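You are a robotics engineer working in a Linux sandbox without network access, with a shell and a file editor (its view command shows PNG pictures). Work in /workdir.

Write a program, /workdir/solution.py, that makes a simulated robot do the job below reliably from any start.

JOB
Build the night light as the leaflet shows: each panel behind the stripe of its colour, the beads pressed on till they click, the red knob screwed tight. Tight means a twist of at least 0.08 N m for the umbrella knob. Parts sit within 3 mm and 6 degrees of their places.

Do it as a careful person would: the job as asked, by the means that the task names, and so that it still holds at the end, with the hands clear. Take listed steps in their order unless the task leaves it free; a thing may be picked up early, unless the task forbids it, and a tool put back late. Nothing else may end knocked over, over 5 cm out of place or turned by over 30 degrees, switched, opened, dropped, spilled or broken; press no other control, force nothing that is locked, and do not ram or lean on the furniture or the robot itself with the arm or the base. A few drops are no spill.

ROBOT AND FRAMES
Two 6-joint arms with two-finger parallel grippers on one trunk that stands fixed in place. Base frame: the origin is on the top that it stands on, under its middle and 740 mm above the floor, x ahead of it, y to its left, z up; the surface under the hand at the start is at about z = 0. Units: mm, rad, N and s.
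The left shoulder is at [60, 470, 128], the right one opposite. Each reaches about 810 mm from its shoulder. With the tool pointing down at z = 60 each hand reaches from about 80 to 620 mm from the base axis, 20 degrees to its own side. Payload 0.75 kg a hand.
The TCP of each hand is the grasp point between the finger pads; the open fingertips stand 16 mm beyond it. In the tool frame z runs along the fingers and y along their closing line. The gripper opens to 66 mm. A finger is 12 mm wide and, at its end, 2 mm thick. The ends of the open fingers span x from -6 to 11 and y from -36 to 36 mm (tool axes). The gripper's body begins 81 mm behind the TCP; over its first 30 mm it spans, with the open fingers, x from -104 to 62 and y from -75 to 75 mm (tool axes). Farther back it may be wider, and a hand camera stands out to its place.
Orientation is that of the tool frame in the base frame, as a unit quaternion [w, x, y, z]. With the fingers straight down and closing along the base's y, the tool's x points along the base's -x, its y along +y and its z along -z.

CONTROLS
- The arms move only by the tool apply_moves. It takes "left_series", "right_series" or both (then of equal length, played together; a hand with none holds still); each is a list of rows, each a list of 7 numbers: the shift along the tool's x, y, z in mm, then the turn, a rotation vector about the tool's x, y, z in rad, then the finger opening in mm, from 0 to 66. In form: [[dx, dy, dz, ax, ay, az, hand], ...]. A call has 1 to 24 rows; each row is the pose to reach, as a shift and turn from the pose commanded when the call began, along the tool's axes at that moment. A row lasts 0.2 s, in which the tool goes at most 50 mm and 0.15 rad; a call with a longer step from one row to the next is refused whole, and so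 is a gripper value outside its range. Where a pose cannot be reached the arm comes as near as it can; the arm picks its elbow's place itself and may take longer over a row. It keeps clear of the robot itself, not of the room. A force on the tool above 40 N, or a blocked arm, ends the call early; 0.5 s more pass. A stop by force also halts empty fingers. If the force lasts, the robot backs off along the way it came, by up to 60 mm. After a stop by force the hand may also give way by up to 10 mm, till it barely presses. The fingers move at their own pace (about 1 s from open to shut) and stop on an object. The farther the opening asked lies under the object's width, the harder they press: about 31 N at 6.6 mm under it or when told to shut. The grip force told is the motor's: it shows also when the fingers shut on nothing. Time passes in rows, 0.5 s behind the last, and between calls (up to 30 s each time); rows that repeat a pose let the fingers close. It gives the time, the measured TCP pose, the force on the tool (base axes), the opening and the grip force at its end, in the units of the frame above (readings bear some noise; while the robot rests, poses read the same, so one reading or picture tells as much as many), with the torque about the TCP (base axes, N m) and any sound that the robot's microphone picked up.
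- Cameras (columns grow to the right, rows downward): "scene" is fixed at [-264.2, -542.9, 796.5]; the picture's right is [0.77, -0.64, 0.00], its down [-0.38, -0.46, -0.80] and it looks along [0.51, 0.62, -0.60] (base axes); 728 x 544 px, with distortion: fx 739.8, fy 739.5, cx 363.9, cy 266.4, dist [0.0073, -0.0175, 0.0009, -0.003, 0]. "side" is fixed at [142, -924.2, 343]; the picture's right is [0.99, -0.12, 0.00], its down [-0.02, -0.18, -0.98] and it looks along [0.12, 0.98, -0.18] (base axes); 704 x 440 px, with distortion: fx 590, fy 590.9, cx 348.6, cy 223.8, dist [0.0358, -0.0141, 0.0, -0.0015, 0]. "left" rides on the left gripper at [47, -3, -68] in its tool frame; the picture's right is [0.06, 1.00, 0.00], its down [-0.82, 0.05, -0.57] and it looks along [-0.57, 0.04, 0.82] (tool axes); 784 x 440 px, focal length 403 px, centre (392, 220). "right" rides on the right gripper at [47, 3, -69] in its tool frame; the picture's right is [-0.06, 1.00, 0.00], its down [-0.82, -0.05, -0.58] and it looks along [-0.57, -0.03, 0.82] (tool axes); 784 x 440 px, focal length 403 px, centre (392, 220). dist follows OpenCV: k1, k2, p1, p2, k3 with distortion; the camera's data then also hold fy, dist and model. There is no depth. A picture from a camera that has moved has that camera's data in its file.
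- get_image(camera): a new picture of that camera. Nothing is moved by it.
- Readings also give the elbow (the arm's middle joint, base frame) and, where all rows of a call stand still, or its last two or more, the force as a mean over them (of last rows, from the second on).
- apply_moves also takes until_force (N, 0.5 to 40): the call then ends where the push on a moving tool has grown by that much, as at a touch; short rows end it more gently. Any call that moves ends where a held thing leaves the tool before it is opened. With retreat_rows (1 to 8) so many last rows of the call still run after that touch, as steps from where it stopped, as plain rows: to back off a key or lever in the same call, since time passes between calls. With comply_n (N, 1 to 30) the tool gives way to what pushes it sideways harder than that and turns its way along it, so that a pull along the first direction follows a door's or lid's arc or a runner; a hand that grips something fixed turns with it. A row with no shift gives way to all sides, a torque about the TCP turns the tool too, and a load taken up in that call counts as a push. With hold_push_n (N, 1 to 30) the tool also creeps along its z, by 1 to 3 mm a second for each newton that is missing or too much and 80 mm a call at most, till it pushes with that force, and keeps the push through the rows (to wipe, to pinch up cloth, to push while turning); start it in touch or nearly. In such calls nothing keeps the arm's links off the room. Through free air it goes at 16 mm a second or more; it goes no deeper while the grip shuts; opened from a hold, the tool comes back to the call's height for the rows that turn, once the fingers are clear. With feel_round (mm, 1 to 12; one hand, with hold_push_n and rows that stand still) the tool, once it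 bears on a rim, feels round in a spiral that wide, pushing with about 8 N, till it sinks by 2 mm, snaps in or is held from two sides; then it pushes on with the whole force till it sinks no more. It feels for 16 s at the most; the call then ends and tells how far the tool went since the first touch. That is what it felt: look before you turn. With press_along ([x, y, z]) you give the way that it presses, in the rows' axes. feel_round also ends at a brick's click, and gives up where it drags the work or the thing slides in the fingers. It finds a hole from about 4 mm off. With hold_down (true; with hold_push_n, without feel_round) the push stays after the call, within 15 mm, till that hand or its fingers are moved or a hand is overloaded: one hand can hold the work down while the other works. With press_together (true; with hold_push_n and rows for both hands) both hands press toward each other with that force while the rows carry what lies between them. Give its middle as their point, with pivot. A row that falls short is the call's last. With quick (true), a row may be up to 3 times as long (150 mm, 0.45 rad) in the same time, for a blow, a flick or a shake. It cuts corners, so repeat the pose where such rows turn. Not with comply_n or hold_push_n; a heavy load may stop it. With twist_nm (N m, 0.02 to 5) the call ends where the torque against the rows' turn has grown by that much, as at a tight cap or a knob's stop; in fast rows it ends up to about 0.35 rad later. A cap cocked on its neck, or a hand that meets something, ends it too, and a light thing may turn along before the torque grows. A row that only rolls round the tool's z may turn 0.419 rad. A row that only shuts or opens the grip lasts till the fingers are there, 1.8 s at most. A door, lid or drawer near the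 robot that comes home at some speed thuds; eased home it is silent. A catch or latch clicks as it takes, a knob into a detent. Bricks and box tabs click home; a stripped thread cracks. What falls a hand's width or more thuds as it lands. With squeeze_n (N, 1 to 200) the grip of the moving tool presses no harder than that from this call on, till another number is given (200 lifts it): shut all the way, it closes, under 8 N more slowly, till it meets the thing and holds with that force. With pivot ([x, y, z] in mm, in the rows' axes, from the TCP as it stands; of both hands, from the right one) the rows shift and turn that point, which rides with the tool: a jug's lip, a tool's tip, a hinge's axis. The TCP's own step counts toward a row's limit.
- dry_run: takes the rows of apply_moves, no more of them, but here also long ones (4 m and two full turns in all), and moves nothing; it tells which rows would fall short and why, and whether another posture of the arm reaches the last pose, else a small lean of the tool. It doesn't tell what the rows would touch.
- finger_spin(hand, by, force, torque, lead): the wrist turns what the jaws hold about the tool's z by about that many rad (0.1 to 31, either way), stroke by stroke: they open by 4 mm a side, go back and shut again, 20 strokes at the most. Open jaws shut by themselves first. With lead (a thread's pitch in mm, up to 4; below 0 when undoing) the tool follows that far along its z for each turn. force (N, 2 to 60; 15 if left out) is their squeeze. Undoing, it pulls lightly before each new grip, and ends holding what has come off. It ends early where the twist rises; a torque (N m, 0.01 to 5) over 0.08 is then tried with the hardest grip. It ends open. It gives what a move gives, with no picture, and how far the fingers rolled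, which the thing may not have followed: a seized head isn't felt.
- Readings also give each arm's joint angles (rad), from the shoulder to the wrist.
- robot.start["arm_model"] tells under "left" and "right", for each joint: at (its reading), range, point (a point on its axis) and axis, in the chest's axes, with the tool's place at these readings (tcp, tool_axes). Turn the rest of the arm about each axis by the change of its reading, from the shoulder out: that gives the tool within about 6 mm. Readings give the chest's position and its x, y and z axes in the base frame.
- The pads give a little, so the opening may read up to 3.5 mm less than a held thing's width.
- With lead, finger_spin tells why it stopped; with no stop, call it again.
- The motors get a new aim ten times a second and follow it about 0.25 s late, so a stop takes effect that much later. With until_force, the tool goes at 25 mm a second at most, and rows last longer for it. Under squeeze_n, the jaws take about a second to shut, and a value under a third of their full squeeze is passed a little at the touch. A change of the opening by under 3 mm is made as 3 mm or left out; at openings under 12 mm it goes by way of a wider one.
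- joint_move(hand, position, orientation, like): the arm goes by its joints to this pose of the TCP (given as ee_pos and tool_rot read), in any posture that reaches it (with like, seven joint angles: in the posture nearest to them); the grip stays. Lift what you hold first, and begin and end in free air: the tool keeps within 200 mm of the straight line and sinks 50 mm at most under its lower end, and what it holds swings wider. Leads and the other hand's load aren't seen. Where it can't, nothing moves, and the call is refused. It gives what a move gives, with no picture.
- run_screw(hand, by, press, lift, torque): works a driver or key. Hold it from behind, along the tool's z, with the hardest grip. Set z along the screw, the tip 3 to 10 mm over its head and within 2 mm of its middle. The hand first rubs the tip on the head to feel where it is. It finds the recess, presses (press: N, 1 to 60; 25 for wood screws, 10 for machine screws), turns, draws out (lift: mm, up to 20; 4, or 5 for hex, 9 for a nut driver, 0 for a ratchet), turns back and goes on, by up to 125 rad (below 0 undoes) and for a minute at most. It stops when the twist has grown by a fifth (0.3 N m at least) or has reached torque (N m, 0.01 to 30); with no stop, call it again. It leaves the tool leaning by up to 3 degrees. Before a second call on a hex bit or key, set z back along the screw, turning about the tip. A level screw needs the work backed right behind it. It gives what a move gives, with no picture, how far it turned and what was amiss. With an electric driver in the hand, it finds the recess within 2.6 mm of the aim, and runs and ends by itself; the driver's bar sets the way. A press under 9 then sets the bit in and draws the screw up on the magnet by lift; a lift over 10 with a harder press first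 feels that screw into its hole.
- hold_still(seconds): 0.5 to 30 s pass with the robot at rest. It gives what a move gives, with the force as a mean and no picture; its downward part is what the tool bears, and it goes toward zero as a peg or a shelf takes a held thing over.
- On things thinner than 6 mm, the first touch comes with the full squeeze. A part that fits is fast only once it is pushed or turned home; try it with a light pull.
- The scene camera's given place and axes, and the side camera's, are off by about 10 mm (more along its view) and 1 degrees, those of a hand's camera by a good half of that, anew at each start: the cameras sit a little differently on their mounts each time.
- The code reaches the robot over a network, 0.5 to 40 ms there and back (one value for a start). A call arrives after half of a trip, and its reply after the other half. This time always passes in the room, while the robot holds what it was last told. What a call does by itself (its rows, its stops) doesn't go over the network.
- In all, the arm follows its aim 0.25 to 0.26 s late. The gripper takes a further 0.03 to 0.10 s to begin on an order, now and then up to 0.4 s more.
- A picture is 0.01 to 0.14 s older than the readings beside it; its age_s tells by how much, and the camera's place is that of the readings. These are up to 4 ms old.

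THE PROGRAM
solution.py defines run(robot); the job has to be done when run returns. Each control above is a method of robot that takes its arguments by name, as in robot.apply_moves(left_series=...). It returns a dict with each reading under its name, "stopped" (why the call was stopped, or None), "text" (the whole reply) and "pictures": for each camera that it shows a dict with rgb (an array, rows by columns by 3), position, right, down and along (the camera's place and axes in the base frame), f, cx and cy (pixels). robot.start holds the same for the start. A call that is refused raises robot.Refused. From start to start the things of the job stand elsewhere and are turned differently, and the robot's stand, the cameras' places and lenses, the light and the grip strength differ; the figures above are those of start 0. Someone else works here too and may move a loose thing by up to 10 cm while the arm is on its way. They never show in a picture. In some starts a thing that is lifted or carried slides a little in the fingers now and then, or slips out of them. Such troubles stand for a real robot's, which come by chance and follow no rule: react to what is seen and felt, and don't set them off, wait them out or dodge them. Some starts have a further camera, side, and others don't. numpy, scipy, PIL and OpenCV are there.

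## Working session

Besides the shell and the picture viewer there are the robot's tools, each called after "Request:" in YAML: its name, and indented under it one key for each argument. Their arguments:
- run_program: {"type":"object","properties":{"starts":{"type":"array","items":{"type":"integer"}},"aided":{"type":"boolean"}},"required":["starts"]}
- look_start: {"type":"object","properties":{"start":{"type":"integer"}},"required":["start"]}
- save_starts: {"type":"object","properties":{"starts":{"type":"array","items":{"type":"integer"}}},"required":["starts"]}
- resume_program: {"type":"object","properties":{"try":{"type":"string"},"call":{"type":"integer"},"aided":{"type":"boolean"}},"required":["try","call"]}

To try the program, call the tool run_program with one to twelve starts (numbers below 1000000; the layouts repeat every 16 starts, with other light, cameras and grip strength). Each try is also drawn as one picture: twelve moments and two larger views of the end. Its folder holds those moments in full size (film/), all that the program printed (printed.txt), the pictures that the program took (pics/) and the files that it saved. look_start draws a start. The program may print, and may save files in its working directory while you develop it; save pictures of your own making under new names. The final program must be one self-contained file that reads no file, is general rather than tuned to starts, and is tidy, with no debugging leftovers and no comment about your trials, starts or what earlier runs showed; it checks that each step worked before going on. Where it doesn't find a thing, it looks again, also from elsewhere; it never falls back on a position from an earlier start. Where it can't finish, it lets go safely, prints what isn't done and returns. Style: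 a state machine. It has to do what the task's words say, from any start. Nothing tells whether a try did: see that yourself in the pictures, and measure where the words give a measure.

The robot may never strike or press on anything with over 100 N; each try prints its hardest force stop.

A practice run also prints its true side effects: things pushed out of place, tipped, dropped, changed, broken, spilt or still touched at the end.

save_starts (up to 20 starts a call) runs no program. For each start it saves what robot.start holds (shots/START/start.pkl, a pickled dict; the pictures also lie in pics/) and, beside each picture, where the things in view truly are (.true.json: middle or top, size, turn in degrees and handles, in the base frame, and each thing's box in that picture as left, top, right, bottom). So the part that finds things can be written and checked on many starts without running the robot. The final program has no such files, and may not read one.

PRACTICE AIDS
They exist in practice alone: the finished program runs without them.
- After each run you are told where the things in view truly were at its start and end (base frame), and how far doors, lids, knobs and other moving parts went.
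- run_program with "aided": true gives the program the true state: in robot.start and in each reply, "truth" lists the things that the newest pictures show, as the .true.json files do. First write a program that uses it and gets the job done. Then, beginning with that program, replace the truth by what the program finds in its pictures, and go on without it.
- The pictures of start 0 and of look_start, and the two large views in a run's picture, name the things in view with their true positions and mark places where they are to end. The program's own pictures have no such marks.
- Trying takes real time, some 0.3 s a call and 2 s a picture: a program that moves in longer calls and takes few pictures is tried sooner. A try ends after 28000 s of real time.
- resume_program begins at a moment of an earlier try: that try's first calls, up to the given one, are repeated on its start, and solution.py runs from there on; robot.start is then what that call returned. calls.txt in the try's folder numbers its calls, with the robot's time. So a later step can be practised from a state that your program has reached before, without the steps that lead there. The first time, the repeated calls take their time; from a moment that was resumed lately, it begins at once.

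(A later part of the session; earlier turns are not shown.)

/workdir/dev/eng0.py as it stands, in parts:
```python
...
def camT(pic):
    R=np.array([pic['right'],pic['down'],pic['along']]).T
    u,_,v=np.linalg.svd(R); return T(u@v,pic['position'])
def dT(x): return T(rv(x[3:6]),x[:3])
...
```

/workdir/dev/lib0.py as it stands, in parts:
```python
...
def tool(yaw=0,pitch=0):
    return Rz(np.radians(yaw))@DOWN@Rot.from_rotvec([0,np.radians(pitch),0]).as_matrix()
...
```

```bash
mkdir -p /workdir/src && cd /workdir && cat > src/10_geometry.py <<'E'
import collections

import cv2
import numpy as np
from scipy.spatial import ConvexHull
from scipy.spatial.transform import Rotation

# ---------------------------------------------------------------- geometry

X, Y, Z = np.eye(3)
DEG = np.pi / 180
QUARTER = np.pi / 2


def rot(vector):
    return cv2.Rodrigues(np.asarray(vector, float))[0]


def pose(place=(0, 0, 0), turn=(0, 0, 0)):
    """A 4 x 4 pose from a place and a rotation vector or matrix."""
    result = np.eye(4)
    result[:3, :3] = turn if np.ndim(turn) == 2 else rot(turn)
    result[:3, 3] = place
    return result


def upright(place, yaw=0.0):
    return pose(place, Z * yaw)


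def inv(frame):
    return pose(-frame[:3, :3].T @ frame[:3, 3], frame[:3, :3].T)


def carry(frame, points):
    return np.asarray(points, float) @ frame[:3, :3].T + frame[:3, 3]


def twist(six):
    return pose(six[:3], six[3:])


def untwist(frame):
    return np.r_[frame[:3, 3], Rotation.from_matrix(frame[:3, :3]).as_rotvec()]


def shifted(frame, by):
    return pose(by) @ frame


def yaw_of(frame):
    return np.arctan2(frame[1, 0], frame[0, 0])


def lean_of(frame):
    return np.arccos(np.clip(frame[2, 2], -1, 1))


def wrap(angle, period=2 * np.pi):
    return (angle + period / 2) % period - period / 2


def norm(vector):
    return np.linalg.norm(vector, axis=-1)


def unit(vector):
    return vector / (norm(vector)[..., None] + 1e-12)


def grid(*axes):
    return np.stack(np.meshgrid(*axes, indexing='ij'), -1).reshape(-1, len(axes))


def span(reach, step):
    return np.arange(-round(reach / step), round(reach / step) + 1) * float(step)


def hand_pose(place, yaw=0.0, tilt=(0, 0, 0)):
    """Fingers down, camera looking toward yaw, then tilted about the base's axes."""
    return pose(place, rot(tilt) @ rot(Z * yaw) @ np.diag([-1.0, 1.0, -1.0]))
E
cat > src/20_shapes.py <<'E'


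# ------------------------------------------------------------------ shapes

def box(low, high):
    return grid(*zip(low, high))


def ring(radius, z, sides=32, centre=(0, 0), phase=0.0):
    angles = phase + np.arange(sides) * 2 * np.pi / sides
    return np.c_[centre[0] + radius * np.cos(angles), centre[1] + radius * np.sin(angles),
                 np.full(sides, float(z))]


def turned(*profile, sides=32, phase=0.0):
    """The corners of a turned body from (radius, height) pairs."""
    return np.vstack([ring(radius, z, sides, phase=phase) for radius, z in profile])


def rectangle(x0, y0, x1, y1, z):
    return np.array([(x0, y0, z), (x1, y0, z), (x1, y1, z), (x0, y1, z)], float)


def four_times(corners):
    return [carry(upright((0, 0, 0), k * QUARTER), corners) for k in range(4)]


class Shape:
    """A rigid thing: convex solids that hide what is behind them, and edges to look for.

    An edge sample is a row of: place, direction, the normals of its two faces, the way out
    of the thing, the colour change on going in, and its kind.
    """

    SMOOTH, CREASE, MARK = range(3)

    def __init__(self, tone=(0, 0, 0), step=2.0):
        self.tone, self.step = tone, step
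        self.hulls, self.corners = [], np.zeros((0, 3))
        self.edges = np.zeros((0, 19))

    def line(self, start, end, faces, out, tone, kind, step=None):
        start, end = np.asarray(start, float), np.asarray(end, float)
        length = norm(end - start)
        trim = min(1.0, length / 2)
        count = int((length - 2 * trim) / (step or self.step)) + 1
        stops = np.linspace(trim, length - trim, count) if count > 1 else np.array([length / 2])
        way = (end - start) / length
        rest = np.r_[way, faces[0], faces[1], out, unit(np.asarray(tone, float)), kind]
        rows = np.c_[start + stops[:, None] * way, np.tile(rest, (count, 1))]
        self.edges = np.vstack([self.edges, rows])
        return self

    def mark(self, corners, tone, step=None):
        """The outline, anticlockwise, of a patch or hole in a face that looks up."""
        for start, end in zip(corners, np.roll(corners, -1, 0)):
            self.line(start, end, (Z, Z), unit(np.cross(end - start, Z)), tone, self.MARK, step)
        return self

    def solid(self, corners, edges=True, tone=None):
        hull = ConvexHull(corners)
        planes = hull.equations
        self.hulls.append(planes[np.unique(planes.round(5), axis=0, return_index=True)[1]])
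        self.corners = np.vstack([self.corners, corners[hull.vertices]])
        for face, (tips, others) in enumerate(zip(hull.simplices, hull.neighbors)):
            for k, other in enumerate(others):
                one, two = planes[face, :3], planes[other, :3]
                if edges and other > face and one @ two < 0.99999:
                    kind = self.CREASE if one @ two < 0.6 else self.SMOOTH
                    self.line(*corners[np.delete(tips, k)], (one, two), unit(one + two),
                              self.tone if tone is None else tone, kind)
        return self

    def done(self):
        """Drop the edges along which two solids join."""
        touching = sum(depth_in(hull, self.edges[:, :3]) > -0.05 for hull in self.hulls)
        self.edges = self.edges[touching < 2]
        return self

    def hides(self, eye, points, grown=0.0):
        """Which of the points lie behind the shape as seen from eye (all in its frame)."""
        hidden = np.zeros(len(points), bool)
        rays = points - eye
        short = 1 - 0.4 / norm(rays)
        for hull in self.hulls:
            rate = rays @ hull[:, :3].T
            rate[np.abs(rate) < 1e-9] = 1e-9
            cut = (grown - hull[:, :3] @ eye - hull[:, 3]) / rate
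            enter = np.where(rate < 0, cut, 0).max(1)
            leave = np.where(rate > 0, cut, 1).min(1)
            hidden |= enter < np.minimum(leave, short)
        return hidden

    def distance(self, points):
        """How far the nearest of the points (in its frame) is outside, at least."""
        return min(-depth_in(hull, points).max() for hull in self.hulls)


def depth_in(hull, points):
    return -(points @ hull[:, :3].T + hull[:, 3]).max(1)


Body = collections.namedtuple('Body', 'shape pose')
E
cat > src/30_vision.py <<'E'


# ------------------------------------------------------------------ vision

def camera_pose(picture):
    axes = np.array([picture['right'], picture['down'], picture['along']], float).T
    u, _, v = np.linalg.svd(axes)
    return pose(picture['position'], u @ v)


class View:
    """A picture, where it was taken from, and the bodies of the hand that were in front."""

    def __init__(self, picture, camera=None, hand=None, blockers=()):
        self.image = cv2.GaussianBlur(np.asarray(picture['rgb'], np.float32), (0, 0), 0.6)
        self.size = np.array(self.image.shape[1::-1])
        self.focal = picture['f']
        self.centre = np.array([picture['cx'], picture['cy']]) - 0.5
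        self.told = camera_pose(picture)
        self.camera = self.told if camera is None else camera
        self.hand, self.blockers = hand, list(blockers)
        self.usable = np.ones(self.image.shape[:2], bool)

    def pixels(self, local):
        return local[..., :2] / np.maximum(local[..., 2:], 1e-3) * self.focal + self.centre

    def project(self, points):
        return self.pixels(carry(inv(self.camera), points))

    def on_level(self, pixels, z):
        """Where the rays through these pixels meet the level z."""
        flat = (np.asarray(pixels, float) - self.centre) / self.focal
        rays = np.concatenate([flat, np.ones_like(flat[..., :1])], -1) @ self.camera[:3, :3].T
        return self.camera[:3, 3] + rays * (z - self.camera[2, 3]) / rays[..., 2:]

    def inside(self, pixels, margin=3):
        return ((pixels > margin) & (pixels < self.size - 1 - margin)).all(-1)

    def sees(self, points, others=()):
        """Which points are in the picture and not behind the hand or the other bodies."""
        pixels = self.project(points)
        seen = self.inside(pixels)
        seen[seen] = self.usable[tuple(pixels[seen].round().astype(int).T[::-1])]
        for shape, frame in [*self.blockers, *others]:
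            back = inv(frame)
            seen[seen] = ~shape.hides(carry(back, self.camera[:3, 3]), carry(back, points[seen]), 0.6)
        return seen

    def sample(self, image, pixels, how=cv2.INTER_LINEAR):
        pixels = np.asarray(pixels, np.float32)
        return cv2.remap(image, pixels[..., 0], pixels[..., 1], how, borderMode=cv2.BORDER_REPLICATE)


Edges = collections.namedtuple('Edges', 'points normals tones')
Fit = collections.namedtuple('Fit', 'pose share count information')


def visible_edges(view, shape, frame, others=()):
    """The edge samples that should show, with their normals in the picture, pointing in."""
    to_camera = inv(view.camera) @ frame
    eye = inv(to_camera)[:3, 3]
    rows = shape.edges
    sight = unit(eye - rows[:, :3])
    one, two = (sight * rows[:, 6:9]).sum(1), (sight * rows[:, 9:12]).sum(1)
    outline = (one > 0) != (two > 0)
    wanted = outline | ((np.minimum(one, two) > 0.08) & (rows[:, 18] != Shape.SMOOTH))
    wanted &= norm(np.cross(sight, rows[:, 3:6])) > 0.15
    rows, outline = rows[wanted], outline[wanted]
    shown = view.sees(carry(frame, rows[:, :3]), others) & ~shape.hides(eye, rows[:, :3], -0.03)
    rows, outline = rows[shown], outline[shown]
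    pixels = view.pixels(carry(to_camera, rows[:, :3]))
    along = unit(view.pixels(carry(to_camera, rows[:, :3] + 0.1 * rows[:, 3:6])) - pixels)
    outward = view.pixels(carry(to_camera, rows[:, :3] + 0.1 * rows[:, 12:15])) - pixels
    normals = along[:, ::-1] * [-1, 1]
    normals[(normals * outward).sum(1) > 0] *= -1
    toned = outline | (rows[:, 18] == Shape.MARK)
    return Edges(rows[:, :3], normals, rows[:, 15:18] * toned[:, None])


def edge_strength(change, tones):
    """The size of each colour change, or zero where it goes against the expected one."""
    size = norm(change)
    agrees = (change * tones).sum(-1) >= 0.1 * size * norm(tones)
    return size * agrees


def match_edges(view, edges, to_camera, reach):
    """For each sample the place of the best edge within reach pixels, and whether one is."""
    pixels = view.pixels(carry(to_camera, edges.points))
    steps = span(reach + 1.5, 0.5)
    line = pixels[:, None] + steps[:, None] * edges.normals[:, None]
    along = (edges.normals[:, ::-1] * [-1, 1])[:, None]
    colours = sum(view.sample(view.image, line + k * along, cv2.INTER_CUBIC) for k in (-1, 0, 1)) / 3
    strength = edge_strength(colours[:, 4:] - colours[:, :-4], edges.tones[:, None])
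    before, peak, after = strength[:, :-2], strength[:, 1:-1], strength[:, 2:]
    steps = steps[3:-3]
    worth = ((peak >= after) & (peak > before)) * np.sqrt(peak) * np.exp(-0.75 * (steps / reach) ** 2)
    best = np.arange(len(worth)), worth.argmax(1)
    bend = before[best] - 2 * peak[best] + after[best] - 1e-9
    offset = steps[best[1]] + 0.5 * np.clip(0.5 * (before[best] - after[best]) / bend, -1, 1)
    return pixels + offset[:, None] * edges.normals, (worth[best] > 0) & (peak[best] > 7)


def misfit(view, to_camera, points, normals, targets):
    """The samples' distances from their edges, and how a twist of the thing changes them."""
    local = carry(to_camera, points)
    errors = ((targets - view.pixels(local)) * normals).sum(1)
    slope = np.c_[normals, -(normals * local[:, :2]).sum(1) / local[:, 2]] * view.focal / local[:, 2:]
    slope = slope @ to_camera[:3, :3]
    return errors, np.c_[slope, np.cross(points, slope)]


def fit(views, shape, start, spread, others=(), reaches=(4, 2.5, 1.5, 1.5)):
    """Move a shape from start till its edges lie on those of the pictures.

    spread says how far it may be off along and about its own axes (mm, rad).
    """
    stiffness = 1 / np.maximum(spread, 1e-6) ** 2
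    frame = start
    for reach in reaches:
        found, count = [], 0
        for view in views:
            edges = visible_edges(view, shape, frame, others)
            count += len(edges.points)
            if len(edges.points):
                targets, hit = match_edges(view, edges, inv(view.camera) @ frame, reach)
                found.append((view, edges.points[hit], edges.normals[hit], targets[hit]))
        if not found:
            return Fit(start, 0.0, 0, np.diag(stiffness))
        for _ in range(3):
            parts = [misfit(view, inv(view.camera) @ frame, *rest) for view, *rest in found]
            errors, slopes = (np.concatenate(column) for column in zip(*parts))
            weights = 1.5 / (1 + (errors / max(0.7, reach / 2)) ** 2) ** 2
            information = slopes.T @ (slopes * weights[:, None]) + np.diag(stiffness)
            pull = slopes.T @ (weights * errors) - stiffness * untwist(inv(start) @ frame)
            frame = frame @ twist(np.linalg.solve(information, pull))
    return Fit(frame, (np.abs(errors) < 0.8).sum() / count, count, information)


def search(views, shape, start, twists, blur, others=()):
    """Of the poses start @ twist, the one whose edges are best borne out by the pictures."""
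    turns = Rotation.from_rotvec(twists[:, 3:]).as_matrix()
    worth = np.zeros(len(twists))
    for view in views:
        edges = visible_edges(view, shape, start, others)
        some = slice(None, None, len(edges.points) // 250 + 1)
        points, normals, tones = (column[some] for column in edges)
        if not len(points):
            continue
        soft = cv2.GaussianBlur(view.image, (0, 0), blur)
        across, down = (cv2.Sobel(soft, -1, *way, ksize=1) for way in ((1, 0), (0, 1)))
        to_camera = inv(view.camera) @ start
        for first in range(0, len(twists), 2000):
            lot = slice(first, first + 2000)
            moved = points @ turns[lot].transpose(0, 2, 1) + twists[lot, None, :3]
            pixels = view.pixels(carry(to_camera, moved))
            change = view.sample(across, pixels) * normals[:, :1] + view.sample(down, pixels) * normals[:, 1:]
            strength = edge_strength(change, tones) * blur
            worth[lot] += (strength / (strength + 25) * view.inside(pixels)).sum(1)
    return start @ twist(twists[worth.argmax()])


def twist_grid(**reaches):
    """Twists on a grid; x, y, z shift and rx, ry, rz turn, each given as (reach, step)."""
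    return grid(*[span(*reaches.get(name, (0, 1))) for name in ('x', 'y', 'z', 'rx', 'ry', 'rz')])
E
cat > src/40_arm.py <<'E'


# --------------------------------------------------------------------- arm

JOINTS = [0, 1, 3, 4, 5, 6]


class Chain:
    """The six turning joints of an arm, as the robot describes them."""

    def __init__(self, model, chest):
        self.zero = np.array(model['at'])[JOINTS]
        self.limits = np.array(model['range'])[JOINTS].T
        self.points = carry(chest, np.array(model['point'])[JOINTS])
        self.axes = unit(np.array(model['axis'])[JOINTS]) @ chest[:3, :3].T
        u, _, v = np.linalg.svd(np.array(model['tool_axes']).T)
        self.tool = chest @ pose(model['tcp'], u @ v)

    def links(self, angles):
        """The tool's pose and each joint's point and axis."""
        frame, points, axes = np.eye(4), [], []
        for point, axis, angle in zip(self.points, self.axes, angles - self.zero):
            points.append(carry(frame, point))
            axes.append(frame[:3, :3] @ axis)
            turn = rot(axis * angle)
            frame = frame @ pose(point - turn @ point, turn)
        return frame @ self.tool, np.array(points), np.array(axes)

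    def forward(self, angles):
        return self.links(angles)[0]

    def solve(self, goal, angles):
        """The joint angles for goal, starting from angles; None if there are none nearby."""
        for _ in range(30):
            frame, points, axes = self.links(angles)
            turn = untwist(goal @ inv(frame))[3:]
            error = np.r_[goal[:3, 3] - frame[:3, 3], turn * 200]
            if norm(error) < 0.003:
                return angles
            slopes = np.c_[np.cross(axes, frame[:3, 3] - points), axes * 200].T
            step = np.linalg.solve(slopes.T @ slopes + np.eye(6), slopes.T @ error)
            angles = angles + step * min(1, 0.4 / np.abs(step).max())
        return None

    def weight(self, angles):
        """Roughly the torque of the arm's own weight at each joint (N m)."""
        frame, points, axes = self.links(angles)
        ends = [points[1], points[2], points[4], frame[:3, 3]]
        torque = np.zeros(6)
        for k, count in enumerate((2, 4, 6)):
            levers = ((ends[k] + ends[k + 1]) / 2 - points[:count]) / 1000
            torque[:count] += (axes[:count] * np.cross(levers, -8.6 * Z)).sum(1)
        return torque
E
cat > dev/build.py <<'E'
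import glob,sys,os
def source(): return ''.join(open(f).read() for f in sorted(glob.glob('/workdir/src/*.py')))
if __name__=='__main__':
    s=source()
    for f in sys.argv[1:]: s+='\n\n'+open(f).read()
    open('/workdir/solution.py','w').write(s)
    compile(s,'solution.py','exec'); print(len(s.splitlines()),'lines')
E
cat > dev/S.py <<'E'
import sys; sys.path.insert(0,'/workdir/dev')
import build as _b
open('/tmp/_sol.py','w').write(_b.source())
exec(compile(_b.source(),'/tmp/_sol.py','exec'))
import pickle,glob,json,time
np.set_printoptions(precision=2,suppress=True,linewidth=200)
def qpose(r,side='left'):
    q=r[side+'_tool_rot']; return pose(r[side+'_ee_pos'],Rotation.from_quat([q[1],q[2],q[3],q[0]]).as_matrix())
def overlay(view,bodies,scale=2,crop=None,gamma=.8,others=()):
    im=(255*(np.clip(view.image,0,255)/255.)**gamma).astype('u1')
    x0=y0=0
    if crop is not None:
        x0,y0,x1,y1=[int(v) for v in crop]; p=600; im=cv2.copyMakeBorder(im,p,p,p,p,cv2.BORDER_CONSTANT)[max(y0+p,0):y1+p,max(x0+p,0):x1+p]
    im=cv2.resize(im,None,fx=scale,fy=scale,interpolation=cv2.INTER_CUBIC)
    for sh,fr in bodies:
        e=visible_edges(view,sh,fr,others)
        if not len(e.points): continue
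        tc=inv(view.camera)@fr; px=view.pixels(carry(tc,e.points)); t,hit=match_edges(view,e,tc,1.5); good=hit&(norm(t-px)<.8)
        for u,g in zip(px,good):
            c=((u-[x0,y0]+.5)*scale-.5); cv2.circle(im,(int(c[0]*16),int(c[1]*16)),16 if scale>2 else 12,(0,255,0) if g else (255,0,255),-1,cv2.LINE_AA,4)
    return im
def around(view,p,half=60):
    u=view.project(np.asarray(p,float)); return (int(u[0])-half,int(u[1])-half,int(u[0])+half,int(u[1])+half)
def sheet(ims,cols,out='/workdir/v/a.png'):
    h=max(i.shape[0] for i in ims); w=max(i.shape[1] for i in ims)
    ims=[cv2.copyMakeBorder(i,0,h-i.shape[0],0,w-i.shape[1],cv2.BORDER_CONSTANT) for i in ims]
    while len(ims)%cols: ims.append(ims[0]*0)
    cv2.imwrite(out,np.vstack([np.hstack(ims[i:i+cols]) for i in range(0,len(ims),cols)])[...,::-1])
E
python3 - <<'E'
import pickle
st=pickle.load(open('/workdir/shots/0/start.pkl','rb')); print([k for k in st]); print(st['text'][:1500] if 'text' in st else '')
E
```

```text
['stopped', 'text', 'time_s', 'left_ee_pos', 'left_tool_rot', 'left_contact_force', 'left_moment', 'left_finger_gap', 'left_gripper_force', 'left_joint angles', 'left_elbow', 'right_ee_pos', 'right_tool_rot', 'right_contact_force', 'right_moment', 'right_finger_gap', 'right_gripper_force', 'right_joint angles', 'right_elbow', 'chest position', 'chest axes', 'pictures', 'arm_model']
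time_s: 0.0
left_ee_pos: [323.6, 494.4, 279.8]
left_tool_rot: [-0.007, 0.0, 1.0, 0.0]
left_contact_force: [0.5, 0.0, 0.0]
left_moment: [0.02, 0.0, -0.02]
left_finger_gap: 66.0
left_gripper_force: 0.1
left_joint angles: [-0.091, -0.29, 0.0, 1.703, -0.002, 1.744, -0.093]
left_elbow: [30.9, 466.9, 433.0]
right_ee_pos: [395.8, -470.0, 203.3]
right_tool_rot: [-0.007, -0.002, 1.0, -0.001]
right_contact_force: [-0.1, -0.3, -0.2]
right_moment: [-0.03, 0.01, 0.0]
right_finger_gap: 66.0
right_gripper_force: 0.1
right_joint angles: [0.002, -0.065, 0.0, 1.73, -0.002, 1.491, -0.003]
right_elbow: [100.0, -470.0, 431.0]
chest position: [-0.1, -0.0, 127.9]
chest axes: [[1.0, 0.0, 0.0], [0.0, 1.0, 0.0], [0.0, 0.0, 1.0]]
```

```bash
cd /workdir && cat > src/25_parts.py <<'E'


# ------------------------------------------------------------------- parts

WOOD = np.array([220, 175, 120.0])
DARKER = (-1, -1, -1)
STRIPES = {'blue': (60, 100, 200), 'green': (80, 165, 70), 'yellow': (228, 200, 60), 'pink': (235, 150, 185)}
PLATE_TOP = 18.0
CORNER = 42.0


def make_plate():
    """The base; its frame is on the top face, with x toward the blue stripe."""
    shape = Shape()
    for k, colour in enumerate(STRIPES.values()):
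        turn = upright((0, 0, 0), k * QUARTER)
        shape.line(*carry(turn, [(60, -52, 0), (60, 52, 0)]), (Z, Z), turn[:3, 0], (1, 1, 1), Shape.MARK, 3)
        shape.mark(carry(turn, rectangle(49.2, -28.05, 57.2, 28.05, 0.7)), colour - WOOD)
        shape.mark(carry(turn, rectangle(35.6, 35.6, 48.4, 48.4, 0)), DARKER)
    return shape.mark(ring(20.05, 0, 48), DARKER)


PLATE = make_plate()
E
cat > src/45_calibration.py <<'E'


def cross_matrix(vector):
    return np.cross(np.eye(3), vector)


class Calibration:
    """What the motors' readings miss: joint offsets, the camera's seat, the table's slope."""

    SPREAD = np.r_[[0.03] * 6, [7.0] * 3, [0.015] * 3, 4.0, 0.012, 0.012, 30.0, 30.0, 0.2]

    def __init__(self, chain, mount):
        self.chain, self.told_mount = chain, mount
        self.take(np.zeros(15))

    def take(self, values):
        self.offsets = values[:6].copy()
        self.mount = self.told_mount @ twist(values[6:12])
        self.world = pose(Z * values[12], (values[13], values[14], 0))

    def hand(self, angles):
        return self.world @ self.chain.forward(angles + self.offsets)

    def angles(self, hand, near):
        angles = self.chain.solve(inv(self.world) @ hand, near + self.offsets)
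        return None if angles is None else angles - self.offsets

    def solve(self, sightings, plate):
        """Fit everything to sightings of the plate: (joint angles, its Fit in the camera).

        Returns the plate's pose and each sighting's misfit in standard deviations.
        """
        scales = []
        for _, seen in sightings:
            turn = seen.pose[:3, :3]
            to_camera = np.block([[turn, cross_matrix(seen.pose[:3, 3]) @ turn], [0 * turn, turn]])
            doubt = to_camera @ np.linalg.inv(seen.information) @ to_camera.T
            doubt += np.diag([0.15] * 3 + [0.0004] * 3) ** 2
            scales.append(np.linalg.cholesky(np.linalg.inv(doubt)).T)

        def plate_at(values):
            return upright((*(plate[:2, 3] + values[15:17]), PLATE_TOP), yaw_of(plate) + values[17])

        def errors(scaled):
            values = scaled * self.SPREAD
            self.take(values)
            back = inv(plate_at(values))
            rows = [scale @ untwist(seen.pose @ back @ self.hand(angles) @ self.mount)
                    for (angles, seen), scale in zip(sightings, scales)]
            return np.r_[np.concatenate(rows), scaled]

        scaled = np.zeros(len(self.SPREAD))
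        for _ in range(4):
            now = errors(scaled)
            slopes = np.array([(errors(scaled + step) - now) / 0.01 for step in np.eye(len(scaled)) * 0.01])
            scaled -= np.linalg.lstsq(slopes.T, now, rcond=None)[0]
        misfits = errors(scaled)[:-len(scaled)].reshape(-1, 6)
        return plate_at(scaled * self.SPREAD), np.sqrt((misfits ** 2).mean(1))

    def roll_fingers(self, angle):
        """The fingers were seen turned by angle about the tool's z from where they were put."""
        self.offsets[5] += angle * self.chain.axes[5] @ self.chain.tool[:3, 2]
        self.mount = pose(turn=-Z * angle) @ self.mount
E
cat > dev/t1.py <<'E'
from S import *
out={}
for s in (0,16,3):
    st,log=pickle.load(open(f'../runs/003_start{s}/log.pkl','rb'))
    ch=Chain(st['arm_model']['left'],pose(st['chest position'],np.array(st['chest axes']).T))
    E=[e for e in log if 'pic' in e][:45]
    Cn=pose((47.3,-2.7,-69.2),(-0.4901,-0.4616,1.460))
    B=upright((300,185,18)); S_=[]
    t=time.time()
    for e in E:
        v=View(e['pic'])
        dark=(v.image.max(2)<48)&(np.ptp(v.image,axis=2)<12)
        v.usable=cv2.dilate(cv2.morphologyEx(dark.astype('u1'),cv2.MORPH_OPEN,np.ones((9,9),'u1')),np.ones((9,9),'u1'))==0
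        p=search([v],PLATE,B,twist_grid(x=(27,1.5),y=(27,1.5)),3)
        f=fit([v],PLATE,p,np.r_[30,30,30,.1,.1,.1],reaches=(12,8,5,3,2,1.5))
        if f.share>.7 and f.count>280:
            q=ch.solve(v.told@inv(Cn),np.array(e['r']['left_joint angles'])[JOINTS]); S_.append((q,f._replace(pose=inv(v.camera)@f.pose)))
    print(len(S_),time.time()-t,[round(f.share,2) for q,f in S_])
    cal=Calibration(ch,Cn); t=time.time(); pl,mis=cal.solve(S_,B); print(time.time()-t,mis,pl[:3,3],yaw_of(pl)/DEG)
    print('off',cal.offsets/DEG,'mount',untwist(inv(Cn)@cal.mount)*[1,1,1,57,57,57],'w',untwist(cal.world)*[1,1,1,57,57,57])
    out[s]=cal.mount
    for k in range(4):
        c2=Calibration(ch,Cn); pl2,mis=c2.solve(S_[k::4],B)
        d=[untwist(inv(inv(pl)@cal.hand(q)@cal.mount)@inv(pl2)@c2.hand(q)@c2.mount) for q,_ in S_]
        print('  sub',len(mis),np.std(d,0)*[1,1,1,57,57,57],np.mean(d,0)*[1,1,1,57,57,57],untwist(c2.mount@inv(cal.mount))*[1,1,1,57,57,57])
pickle.dump(out,open('mounts.pkl','wb'))
E
cd dev && python3 t1.py
```

```text
43 4.996021509170532 [np.float64(1.0), np.float64(0.99), np.float64(0.99), np.float64(0.98), np.float64(1.0), np.float64(0.98), np.float64(1.0), np.float64(0.99), np.float64(0.98), np.float64(0.98), np.float64(0.99), np.float64(0.99), np.float64(1.0), np.float64(1.0), np.float64(1.0), np.float64(0.99), np.float64(0.99), np.float64(0.99), np.float64(0.93), np.float64(1.0), np.float64(0.99), np.float64(0.99), np.float64(0.98), np.float64(0.98), np.float64(1.0), np.float64(0.99), np.float64(0.97), np.float64(0.99), np.float64(0.98), np.float64(0.99), np.float64(1.0), np.float64(0.99), np.float64(0.99), np.float64(0.97), np.float64(0.98), np.float64(1.0), np.float64(1.0), np.float64(0.99), np.float64(0.99), np.float64(0.98), np.float64(1.0), np.float64(1.0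), np.float64(0.99)]
0.5898113250732422 [1.09 0.7  0.55 0.54 0.3  0.57 0.71 0.84 0.69 0.6  0.46 0.62 0.57 0.4  0.49 0.57 0.46 0.9  0.54 0.47 0.64 0.11 0.63 0.54 0.64 0.7  0.61 0.47 0.67 0.35 0.55 0.75 0.6  0.61 0.81 0.3  0.71 0.36 0.37
 0.57 0.48 0.43 0.37] [307.99 183.94  18.  ] 0.007633740126943635
off [ 0.08 -0.51 -0.17 -0.02 -1.86 -1.25] mount [ 8.32  4.73 -7.5   0.06  0.23  0.42] w [-0.   -0.   -0.69  0.1   0.49  0.  ]
  sub 11 [0.08 0.07 0.03 0.01 0.01 0.01] [ 0.21 -0.05 -0.07 -0.03 -0.03 -0.01] [ 0.01  0.17  0.26  0.02 -0.03  0.01]
  sub 11 [0.14 0.13 0.05 0.03 0.02 0.01] [ 0.01  0.12  0.05  0.04 -0.01 -0.01] [-0.11 -0.03  0.08  0.03  0.04 -0.01]
  sub 11 [0.16 0.14 0.03 0.03 0.03 0.01] [ 0.06 -0.08 -0.03 -0.02 -0.   -0.01] [ 0.04  0.15  0.13 -0.01 -0.03  0.02]
  sub 10 [0.26 0.25 0.06 0.04 0.04 0.02] [-0.22 -0.02  0.06  0.    0.04  0.02] [ 0.08 -0.3  -0.33 -0.02  0.   -0.03]
45 5.0491578578948975 [np.float64(0.99), np.float64(0.99), np.float64(0.99), np.float64(0.99), np.float64(1.0), np.float64(0.99), np.float64(1.0), np.float64(0.99), np.float64(0.99), np.float64(0.98), np.float64(0.99), np.float64(1.0), np.float64(1.0), np.float64(1.0), np.float64(0.99), np.float64(0.99), np.float64(1.0), np.float64(0.98), np.float64(0.98), np.float64(1.0), np.float64(0.99), np.float64(1.0), np.float64(0.99), np.float64(1.0), np.float64(0.98), np.float64(0.99), np.float64(0.99), np.float64(0.98), np.float64(0.98), np.float64(0.99), np.float64(0.98), np.float64(0.99), np.float64(1.0), np.float64(0.99), np.float64(0.99), np.float64(0.98), np.float64(0.99), np.float64(1.0), np.float64(0.99), np.float64(0.98), np.float64(0.99), np.float64(0.99), np.float64(1.0), np.float64(1.0), np.float64(1.0)]
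0.626502275466919 [0.85 1.3  0.56 0.6  0.7  0.5  0.93 0.63 0.43 0.92 1.03 1.44 0.51 2.   0.65 0.61 1.78 1.21 1.09 0.91 1.17 0.65 1.61 1.2  0.65 1.15 1.31 1.24 0.83 0.62 1.03 0.4  0.54 0.87 2.48 0.84 1.08 1.71 2.01
 1.44 0.53 1.18 0.15 0.79 0.6 ] [309.21 183.97  18.  ] 0.016333438349994428
off [ 0.04 -0.61 -0.22 -0.01 -1.86 -1.75] mount [ 3.52 -1.1  -9.25  0.51 -0.82 -0.1 ] w [-0.   -0.   -2.74  0.27  0.53  0.  ]
  sub 12 [0.25 0.26 0.07 0.05 0.05 0.03] [ 0.18 -0.44 -0.03 -0.08 -0.04 -0.03] [ 0.4  -0.11 -0.3   0.06 -0.1  -0.04]
  sub 11 [0.29 0.3  0.12 0.05 0.05 0.03] [ 0.02  0.14  0.03  0.01 -0.01  0.01] [-0.22  0.27  0.28 -0.04  0.02  0.06]
  sub 11 [0.38 0.31 0.1  0.07 0.07 0.03] [-0.52 -0.07 -0.01  0.    0.08  0.03] [ 0.09 -0.63  0.36 -0.02 -0.01 -0.06]
  sub 11 [0.12 0.11 0.05 0.02 0.02 0.01] [ 0.07  0.04 -0.06  0.02  0.01  0.01] [-0.07  0.14  0.49 -0.03  0.02  0.01]
45 5.150752067565918 [np.float64(0.99), np.float64(0.99), np.float64(0.99), np.float64(0.96), np.float64(1.0), np.float64(0.99), np.float64(1.0), np.float64(0.98), np.float64(0.98), np.float64(0.97), np.float64(0.97), np.float64(0.99), np.float64(1.0), np.float64(1.0), np.float64(0.98), np.float64(1.0), np.float64(0.97), np.float64(0.98), np.float64(0.93), np.float64(0.99), np.float64(1.0), np.float64(1.0), np.float64(0.97), np.float64(1.0), np.float64(0.98), np.float64(0.92), np.float64(0.99), np.float64(0.99), np.float64(0.99), np.float64(0.99), np.float64(0.98), np.float64(0.99), np.float64(0.99), np.float64(0.99), np.float64(0.98), np.float64(0.97), np.float64(0.98), np.float64(0.99), np.float64(0.99), np.float64(0.97), np.float64(1.0), np.float64(0.99), np.float64(1.0), np.float64(1.0), np.float64(0.98)]
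0.6176834106445312 [1.78 0.74 0.74 0.77 0.37 0.62 0.97 0.43 0.26 0.72 0.76 0.5  0.28 1.33 0.78 0.48 1.03 0.67 0.7  1.38 0.79 0.45 0.68 0.37 0.6  0.48 0.34 0.7  0.75 0.54 1.28 0.5  0.85 0.49 1.   0.61 0.95 0.66 0.49
 0.67 0.51 0.39 2.07 1.   0.61] [296.65 185.86  18.  ] 0.4489240482518137
off [-0.08 -0.27 -0.02 -0.7   1.55  0.63] mount [-4.05 -0.83  9.6   0.14  0.1  -0.06] w [-0.   -0.   -2.46  0.26  0.1   0.  ]
  sub 12 [0.19 0.16 0.05 0.03 0.04 0.02] [ 0.01 -0.15  0.03 -0.04 -0.   -0.02] [ 0.08 -0.07  0.36  0.03 -0.06 -0.02]
  sub 11 [0.21 0.2  0.05 0.05 0.05 0.02] [ 0.21 -0.01  0.01  0.   -0.05 -0.02] [-0.06  0.25  0.12  0.02  0.02  0.03]
  sub 11 [0.14 0.13 0.03 0.04 0.03 0.02] [-0.12 -0.03 -0.08 -0.    0.01  0.02] [ 0.13 -0.22 -0.25 -0.   -0.01 -0.02]
  sub 11 [0.19 0.15 0.06 0.04 0.03 0.02] [ 0.18  0.14  0.01  0.03 -0.02 -0.01] [-0.09  0.34 -0.21 -0.    0.03  0.04]
```

```bash
cd /workdir/dev && cat > t2.py <<'E'
from S import *
from scipy.optimize import least_squares
M=pickle.load(open('mounts.pkl','rb'))
V=[]
for i,s in enumerate((0,3)):
    st,log=pickle.load(open(f'../runs/007_start{s}/log.pkl','rb'))
    for e in log[:6]: V.append((i,e['r']['left_finger_gap'],View(e['pic'],M[s])))
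# params: x1,x2,y0,z0, outer tip (x,y), outer base (x,y)@-20, inner base (x,y)@-30, rolls
def lines(p,g,sd):
    x1,x2,y0,z0,ox,oy,bx,by,ix,iy=p[:10]; f=lambda x,y,z:np.array([x,sd*(g/2+y),z])
    return [(f(x1,y0,z0),f(x2,y0,z0)),(f(ox,oy,z0),f(bx,by,-15)),(f(x2,y0,z0),f(ix,iy,-30)),(f(x1,y0,z0),f(ox,oy,z0))]
def proj(p,i,v,P): return v.project(carry(pose(turn=Z*p[10+i]),P))
def ld(a,b,u): d=unit(b-a); return (u-a)@np.array([-d[1],d[0]])
obs=[(0,-1,(220,125),(226,160),(213,125),(0,165),(96,439)),(0,1,(490,142),(483,177),(497,143),(700,221),(553,439)),(4,-1,(305,130),(307,165),(298,130),(45,200),(224,439)),(4,1,(408,137),(406,172),(414,138),(602,229),(438,439)),
 (6,-1,(247,132),(254,176),(240,132),(0,187),(132,439)),(6,1,(574,154),(559,197),(582,155),(783,232),(646,439))]
def r0(p):
    r=[]
    for k,sd,a,b,c,o,n in obs:
        i,g,v=V[k]; L=[proj(p,i,v,np.array(l)) for l in lines(p,g,sd)]
        r+=list(L[0][0]-a)+list(L[0][1]-b)+list(L[1][0]-c)+[ld(*L[1],np.array(o)),ld(*L[2],np.array(n))]
    return np.array(r)
p=least_squares(r0,[6,-6,0,16,6,2,15,12,-15,0,0,0],loss='soft_l1').x; print(p,r0(p))
for it in range(4):
    O=[]
    for i,g,v in V:
        for sd in(-1,1):
            for k,l in enumerate(lines(p,g,sd)):
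                a,b=l; t=np.linspace(.12,.88,8) if k==0 else np.linspace(.03,.9,30) if k<3 else np.array([.5]); P=a+t[:,None]*(b-a); u=proj(p,i,v,P); A,B=proj(p,i,v,np.array(l)); d=unit(B-A); n=np.array([-d[1],d[0]])
                cen=proj(p,i,v,np.array([0,sd*(g/2+3),0.])); n=n if n@(cen-A)>0 else -n
                ok=v.inside(u,6)
                if not ok.any(): continue
                tc=inv(v.camera)@pose(turn=Z*p[10+i]); e=Edges(P[ok],np.tile(n,(ok.sum(),1)),np.tile(unit(np.array([-1.,-1,-1])),(ok.sum(),1)))
                tg,hit=match_edges(v,e,tc,4 if it<2 else 2); O.append((i,g,v,sd,k,tg[hit]))
    def r1(p): return np.concatenate([ld(*proj(p,i,v,np.array(lines(p,g,sd)[k])),tg) for i,g,v,sd,k,tg in O])
    p=least_squares(r1,p,loss='cauchy',f_scale=.5).x; print(p[:10],p[10:]/DEG,np.median(abs(r1(p))))
for i,g,v,sd,k,tg in O:
    if k<3 and g in(66,25): print(i,g,sd,k,len(tg),np.median(ld(*proj(p,i,v,np.array(lines(p,g,sd)[k])),tg)).round(2))
E
python3 t2.py
```

```text
[  8.62  -1.15   0.01  14.43   8.47   1.57  13.44  16.89 -18.36   4.68   0.02   0.02] [-0.73 -0.48 -0.14  1.21 -0.23 -0.31  2.79 -0.    0.9   0.41 -0.11  0.04 -0.05  0.39 -0.44 -1.55  0.5   0.2   0.36  1.23  1.06  0.37  1.08 -1.65  0.44 -0.02 -1.23  0.23  0.68 -0.03  0.56  0.13  0.43
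 -0.95 -0.82 -1.39 -0.45 -0.82 -1.3   9.69 -0.2   1.17 -0.28 -1.3  -1.07  1.38  5.48  3.14]
[  8.77  -1.33  -0.08  14.74   8.59   1.69  14.37  15.09 -17.58   4.43] [0.94 0.5 ] 0.17612361735277426
[  8.76  -1.33  -0.07  14.75   8.58   1.72  14.41  14.98 -17.57   4.42] [0.95 0.5 ] 0.1699327856117475
[  8.76  -1.33  -0.07  14.75   8.58   1.72  14.41  14.99 -17.57   4.42] [0.95 0.5 ] 0.16888649159608327
[  8.76  -1.33  -0.07  14.75   8.58   1.72  14.41  14.98 -17.57   4.42] [0.95 0.5 ] 0.16527875554817412
0 66.0 -1 0 8 0.54
0 66.0 -1 1 30 -0.18
0 66.0 -1 2 29 0.06
0 66.0 1 0 8 0.77
0 66.0 1 1 30 -0.48
0 66.0 1 2 30 0.06
0 25.0 -1 0 8 0.72
0 25.0 -1 1 27 0.36
0 25.0 -1 2 29 0.48
0 25.0 1 0 8 0.7
0 25.0 1 1 30 0.23
0 25.0 1 2 30 0.22
1 66.0 -1 0 8 0.36
1 66.0 -1 1 30 0.04
1 66.0 -1 2 29 -0.02
1 66.0 1 0 8 0.23
1 66.0 1 1 30 0.0
1 66.0 1 2 30 -0.02
1 25.0 -1 0 8 0.19
1 25.0 -1 1 30 0.04
1 25.0 -1 2 29 0.05
1 25.0 1 0 8 0.19
1 25.0 1 1 30 0.32
1 25.0 1 2 30 -0.04
```

```bash
cd /workdir/dev && cat > t3.py <<'E'
from S import *
st,log=pickle.load(open(f'../runs/007_start3/log.pkl','rb'))
ims=[]
for e in log[9:]:
    ims.append((255*(e['pic']['rgb']/255.)**.5).astype('u1'))
st=pickle.load(open('../shots/5/start.pkl','rb'))
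im=st['pictures']['side']['rgb']; ims.append((255*(im/255.)**.6).astype('u1'))
sheet(ims,2)
E
python3 t3.py
```

```text
(no output)
```

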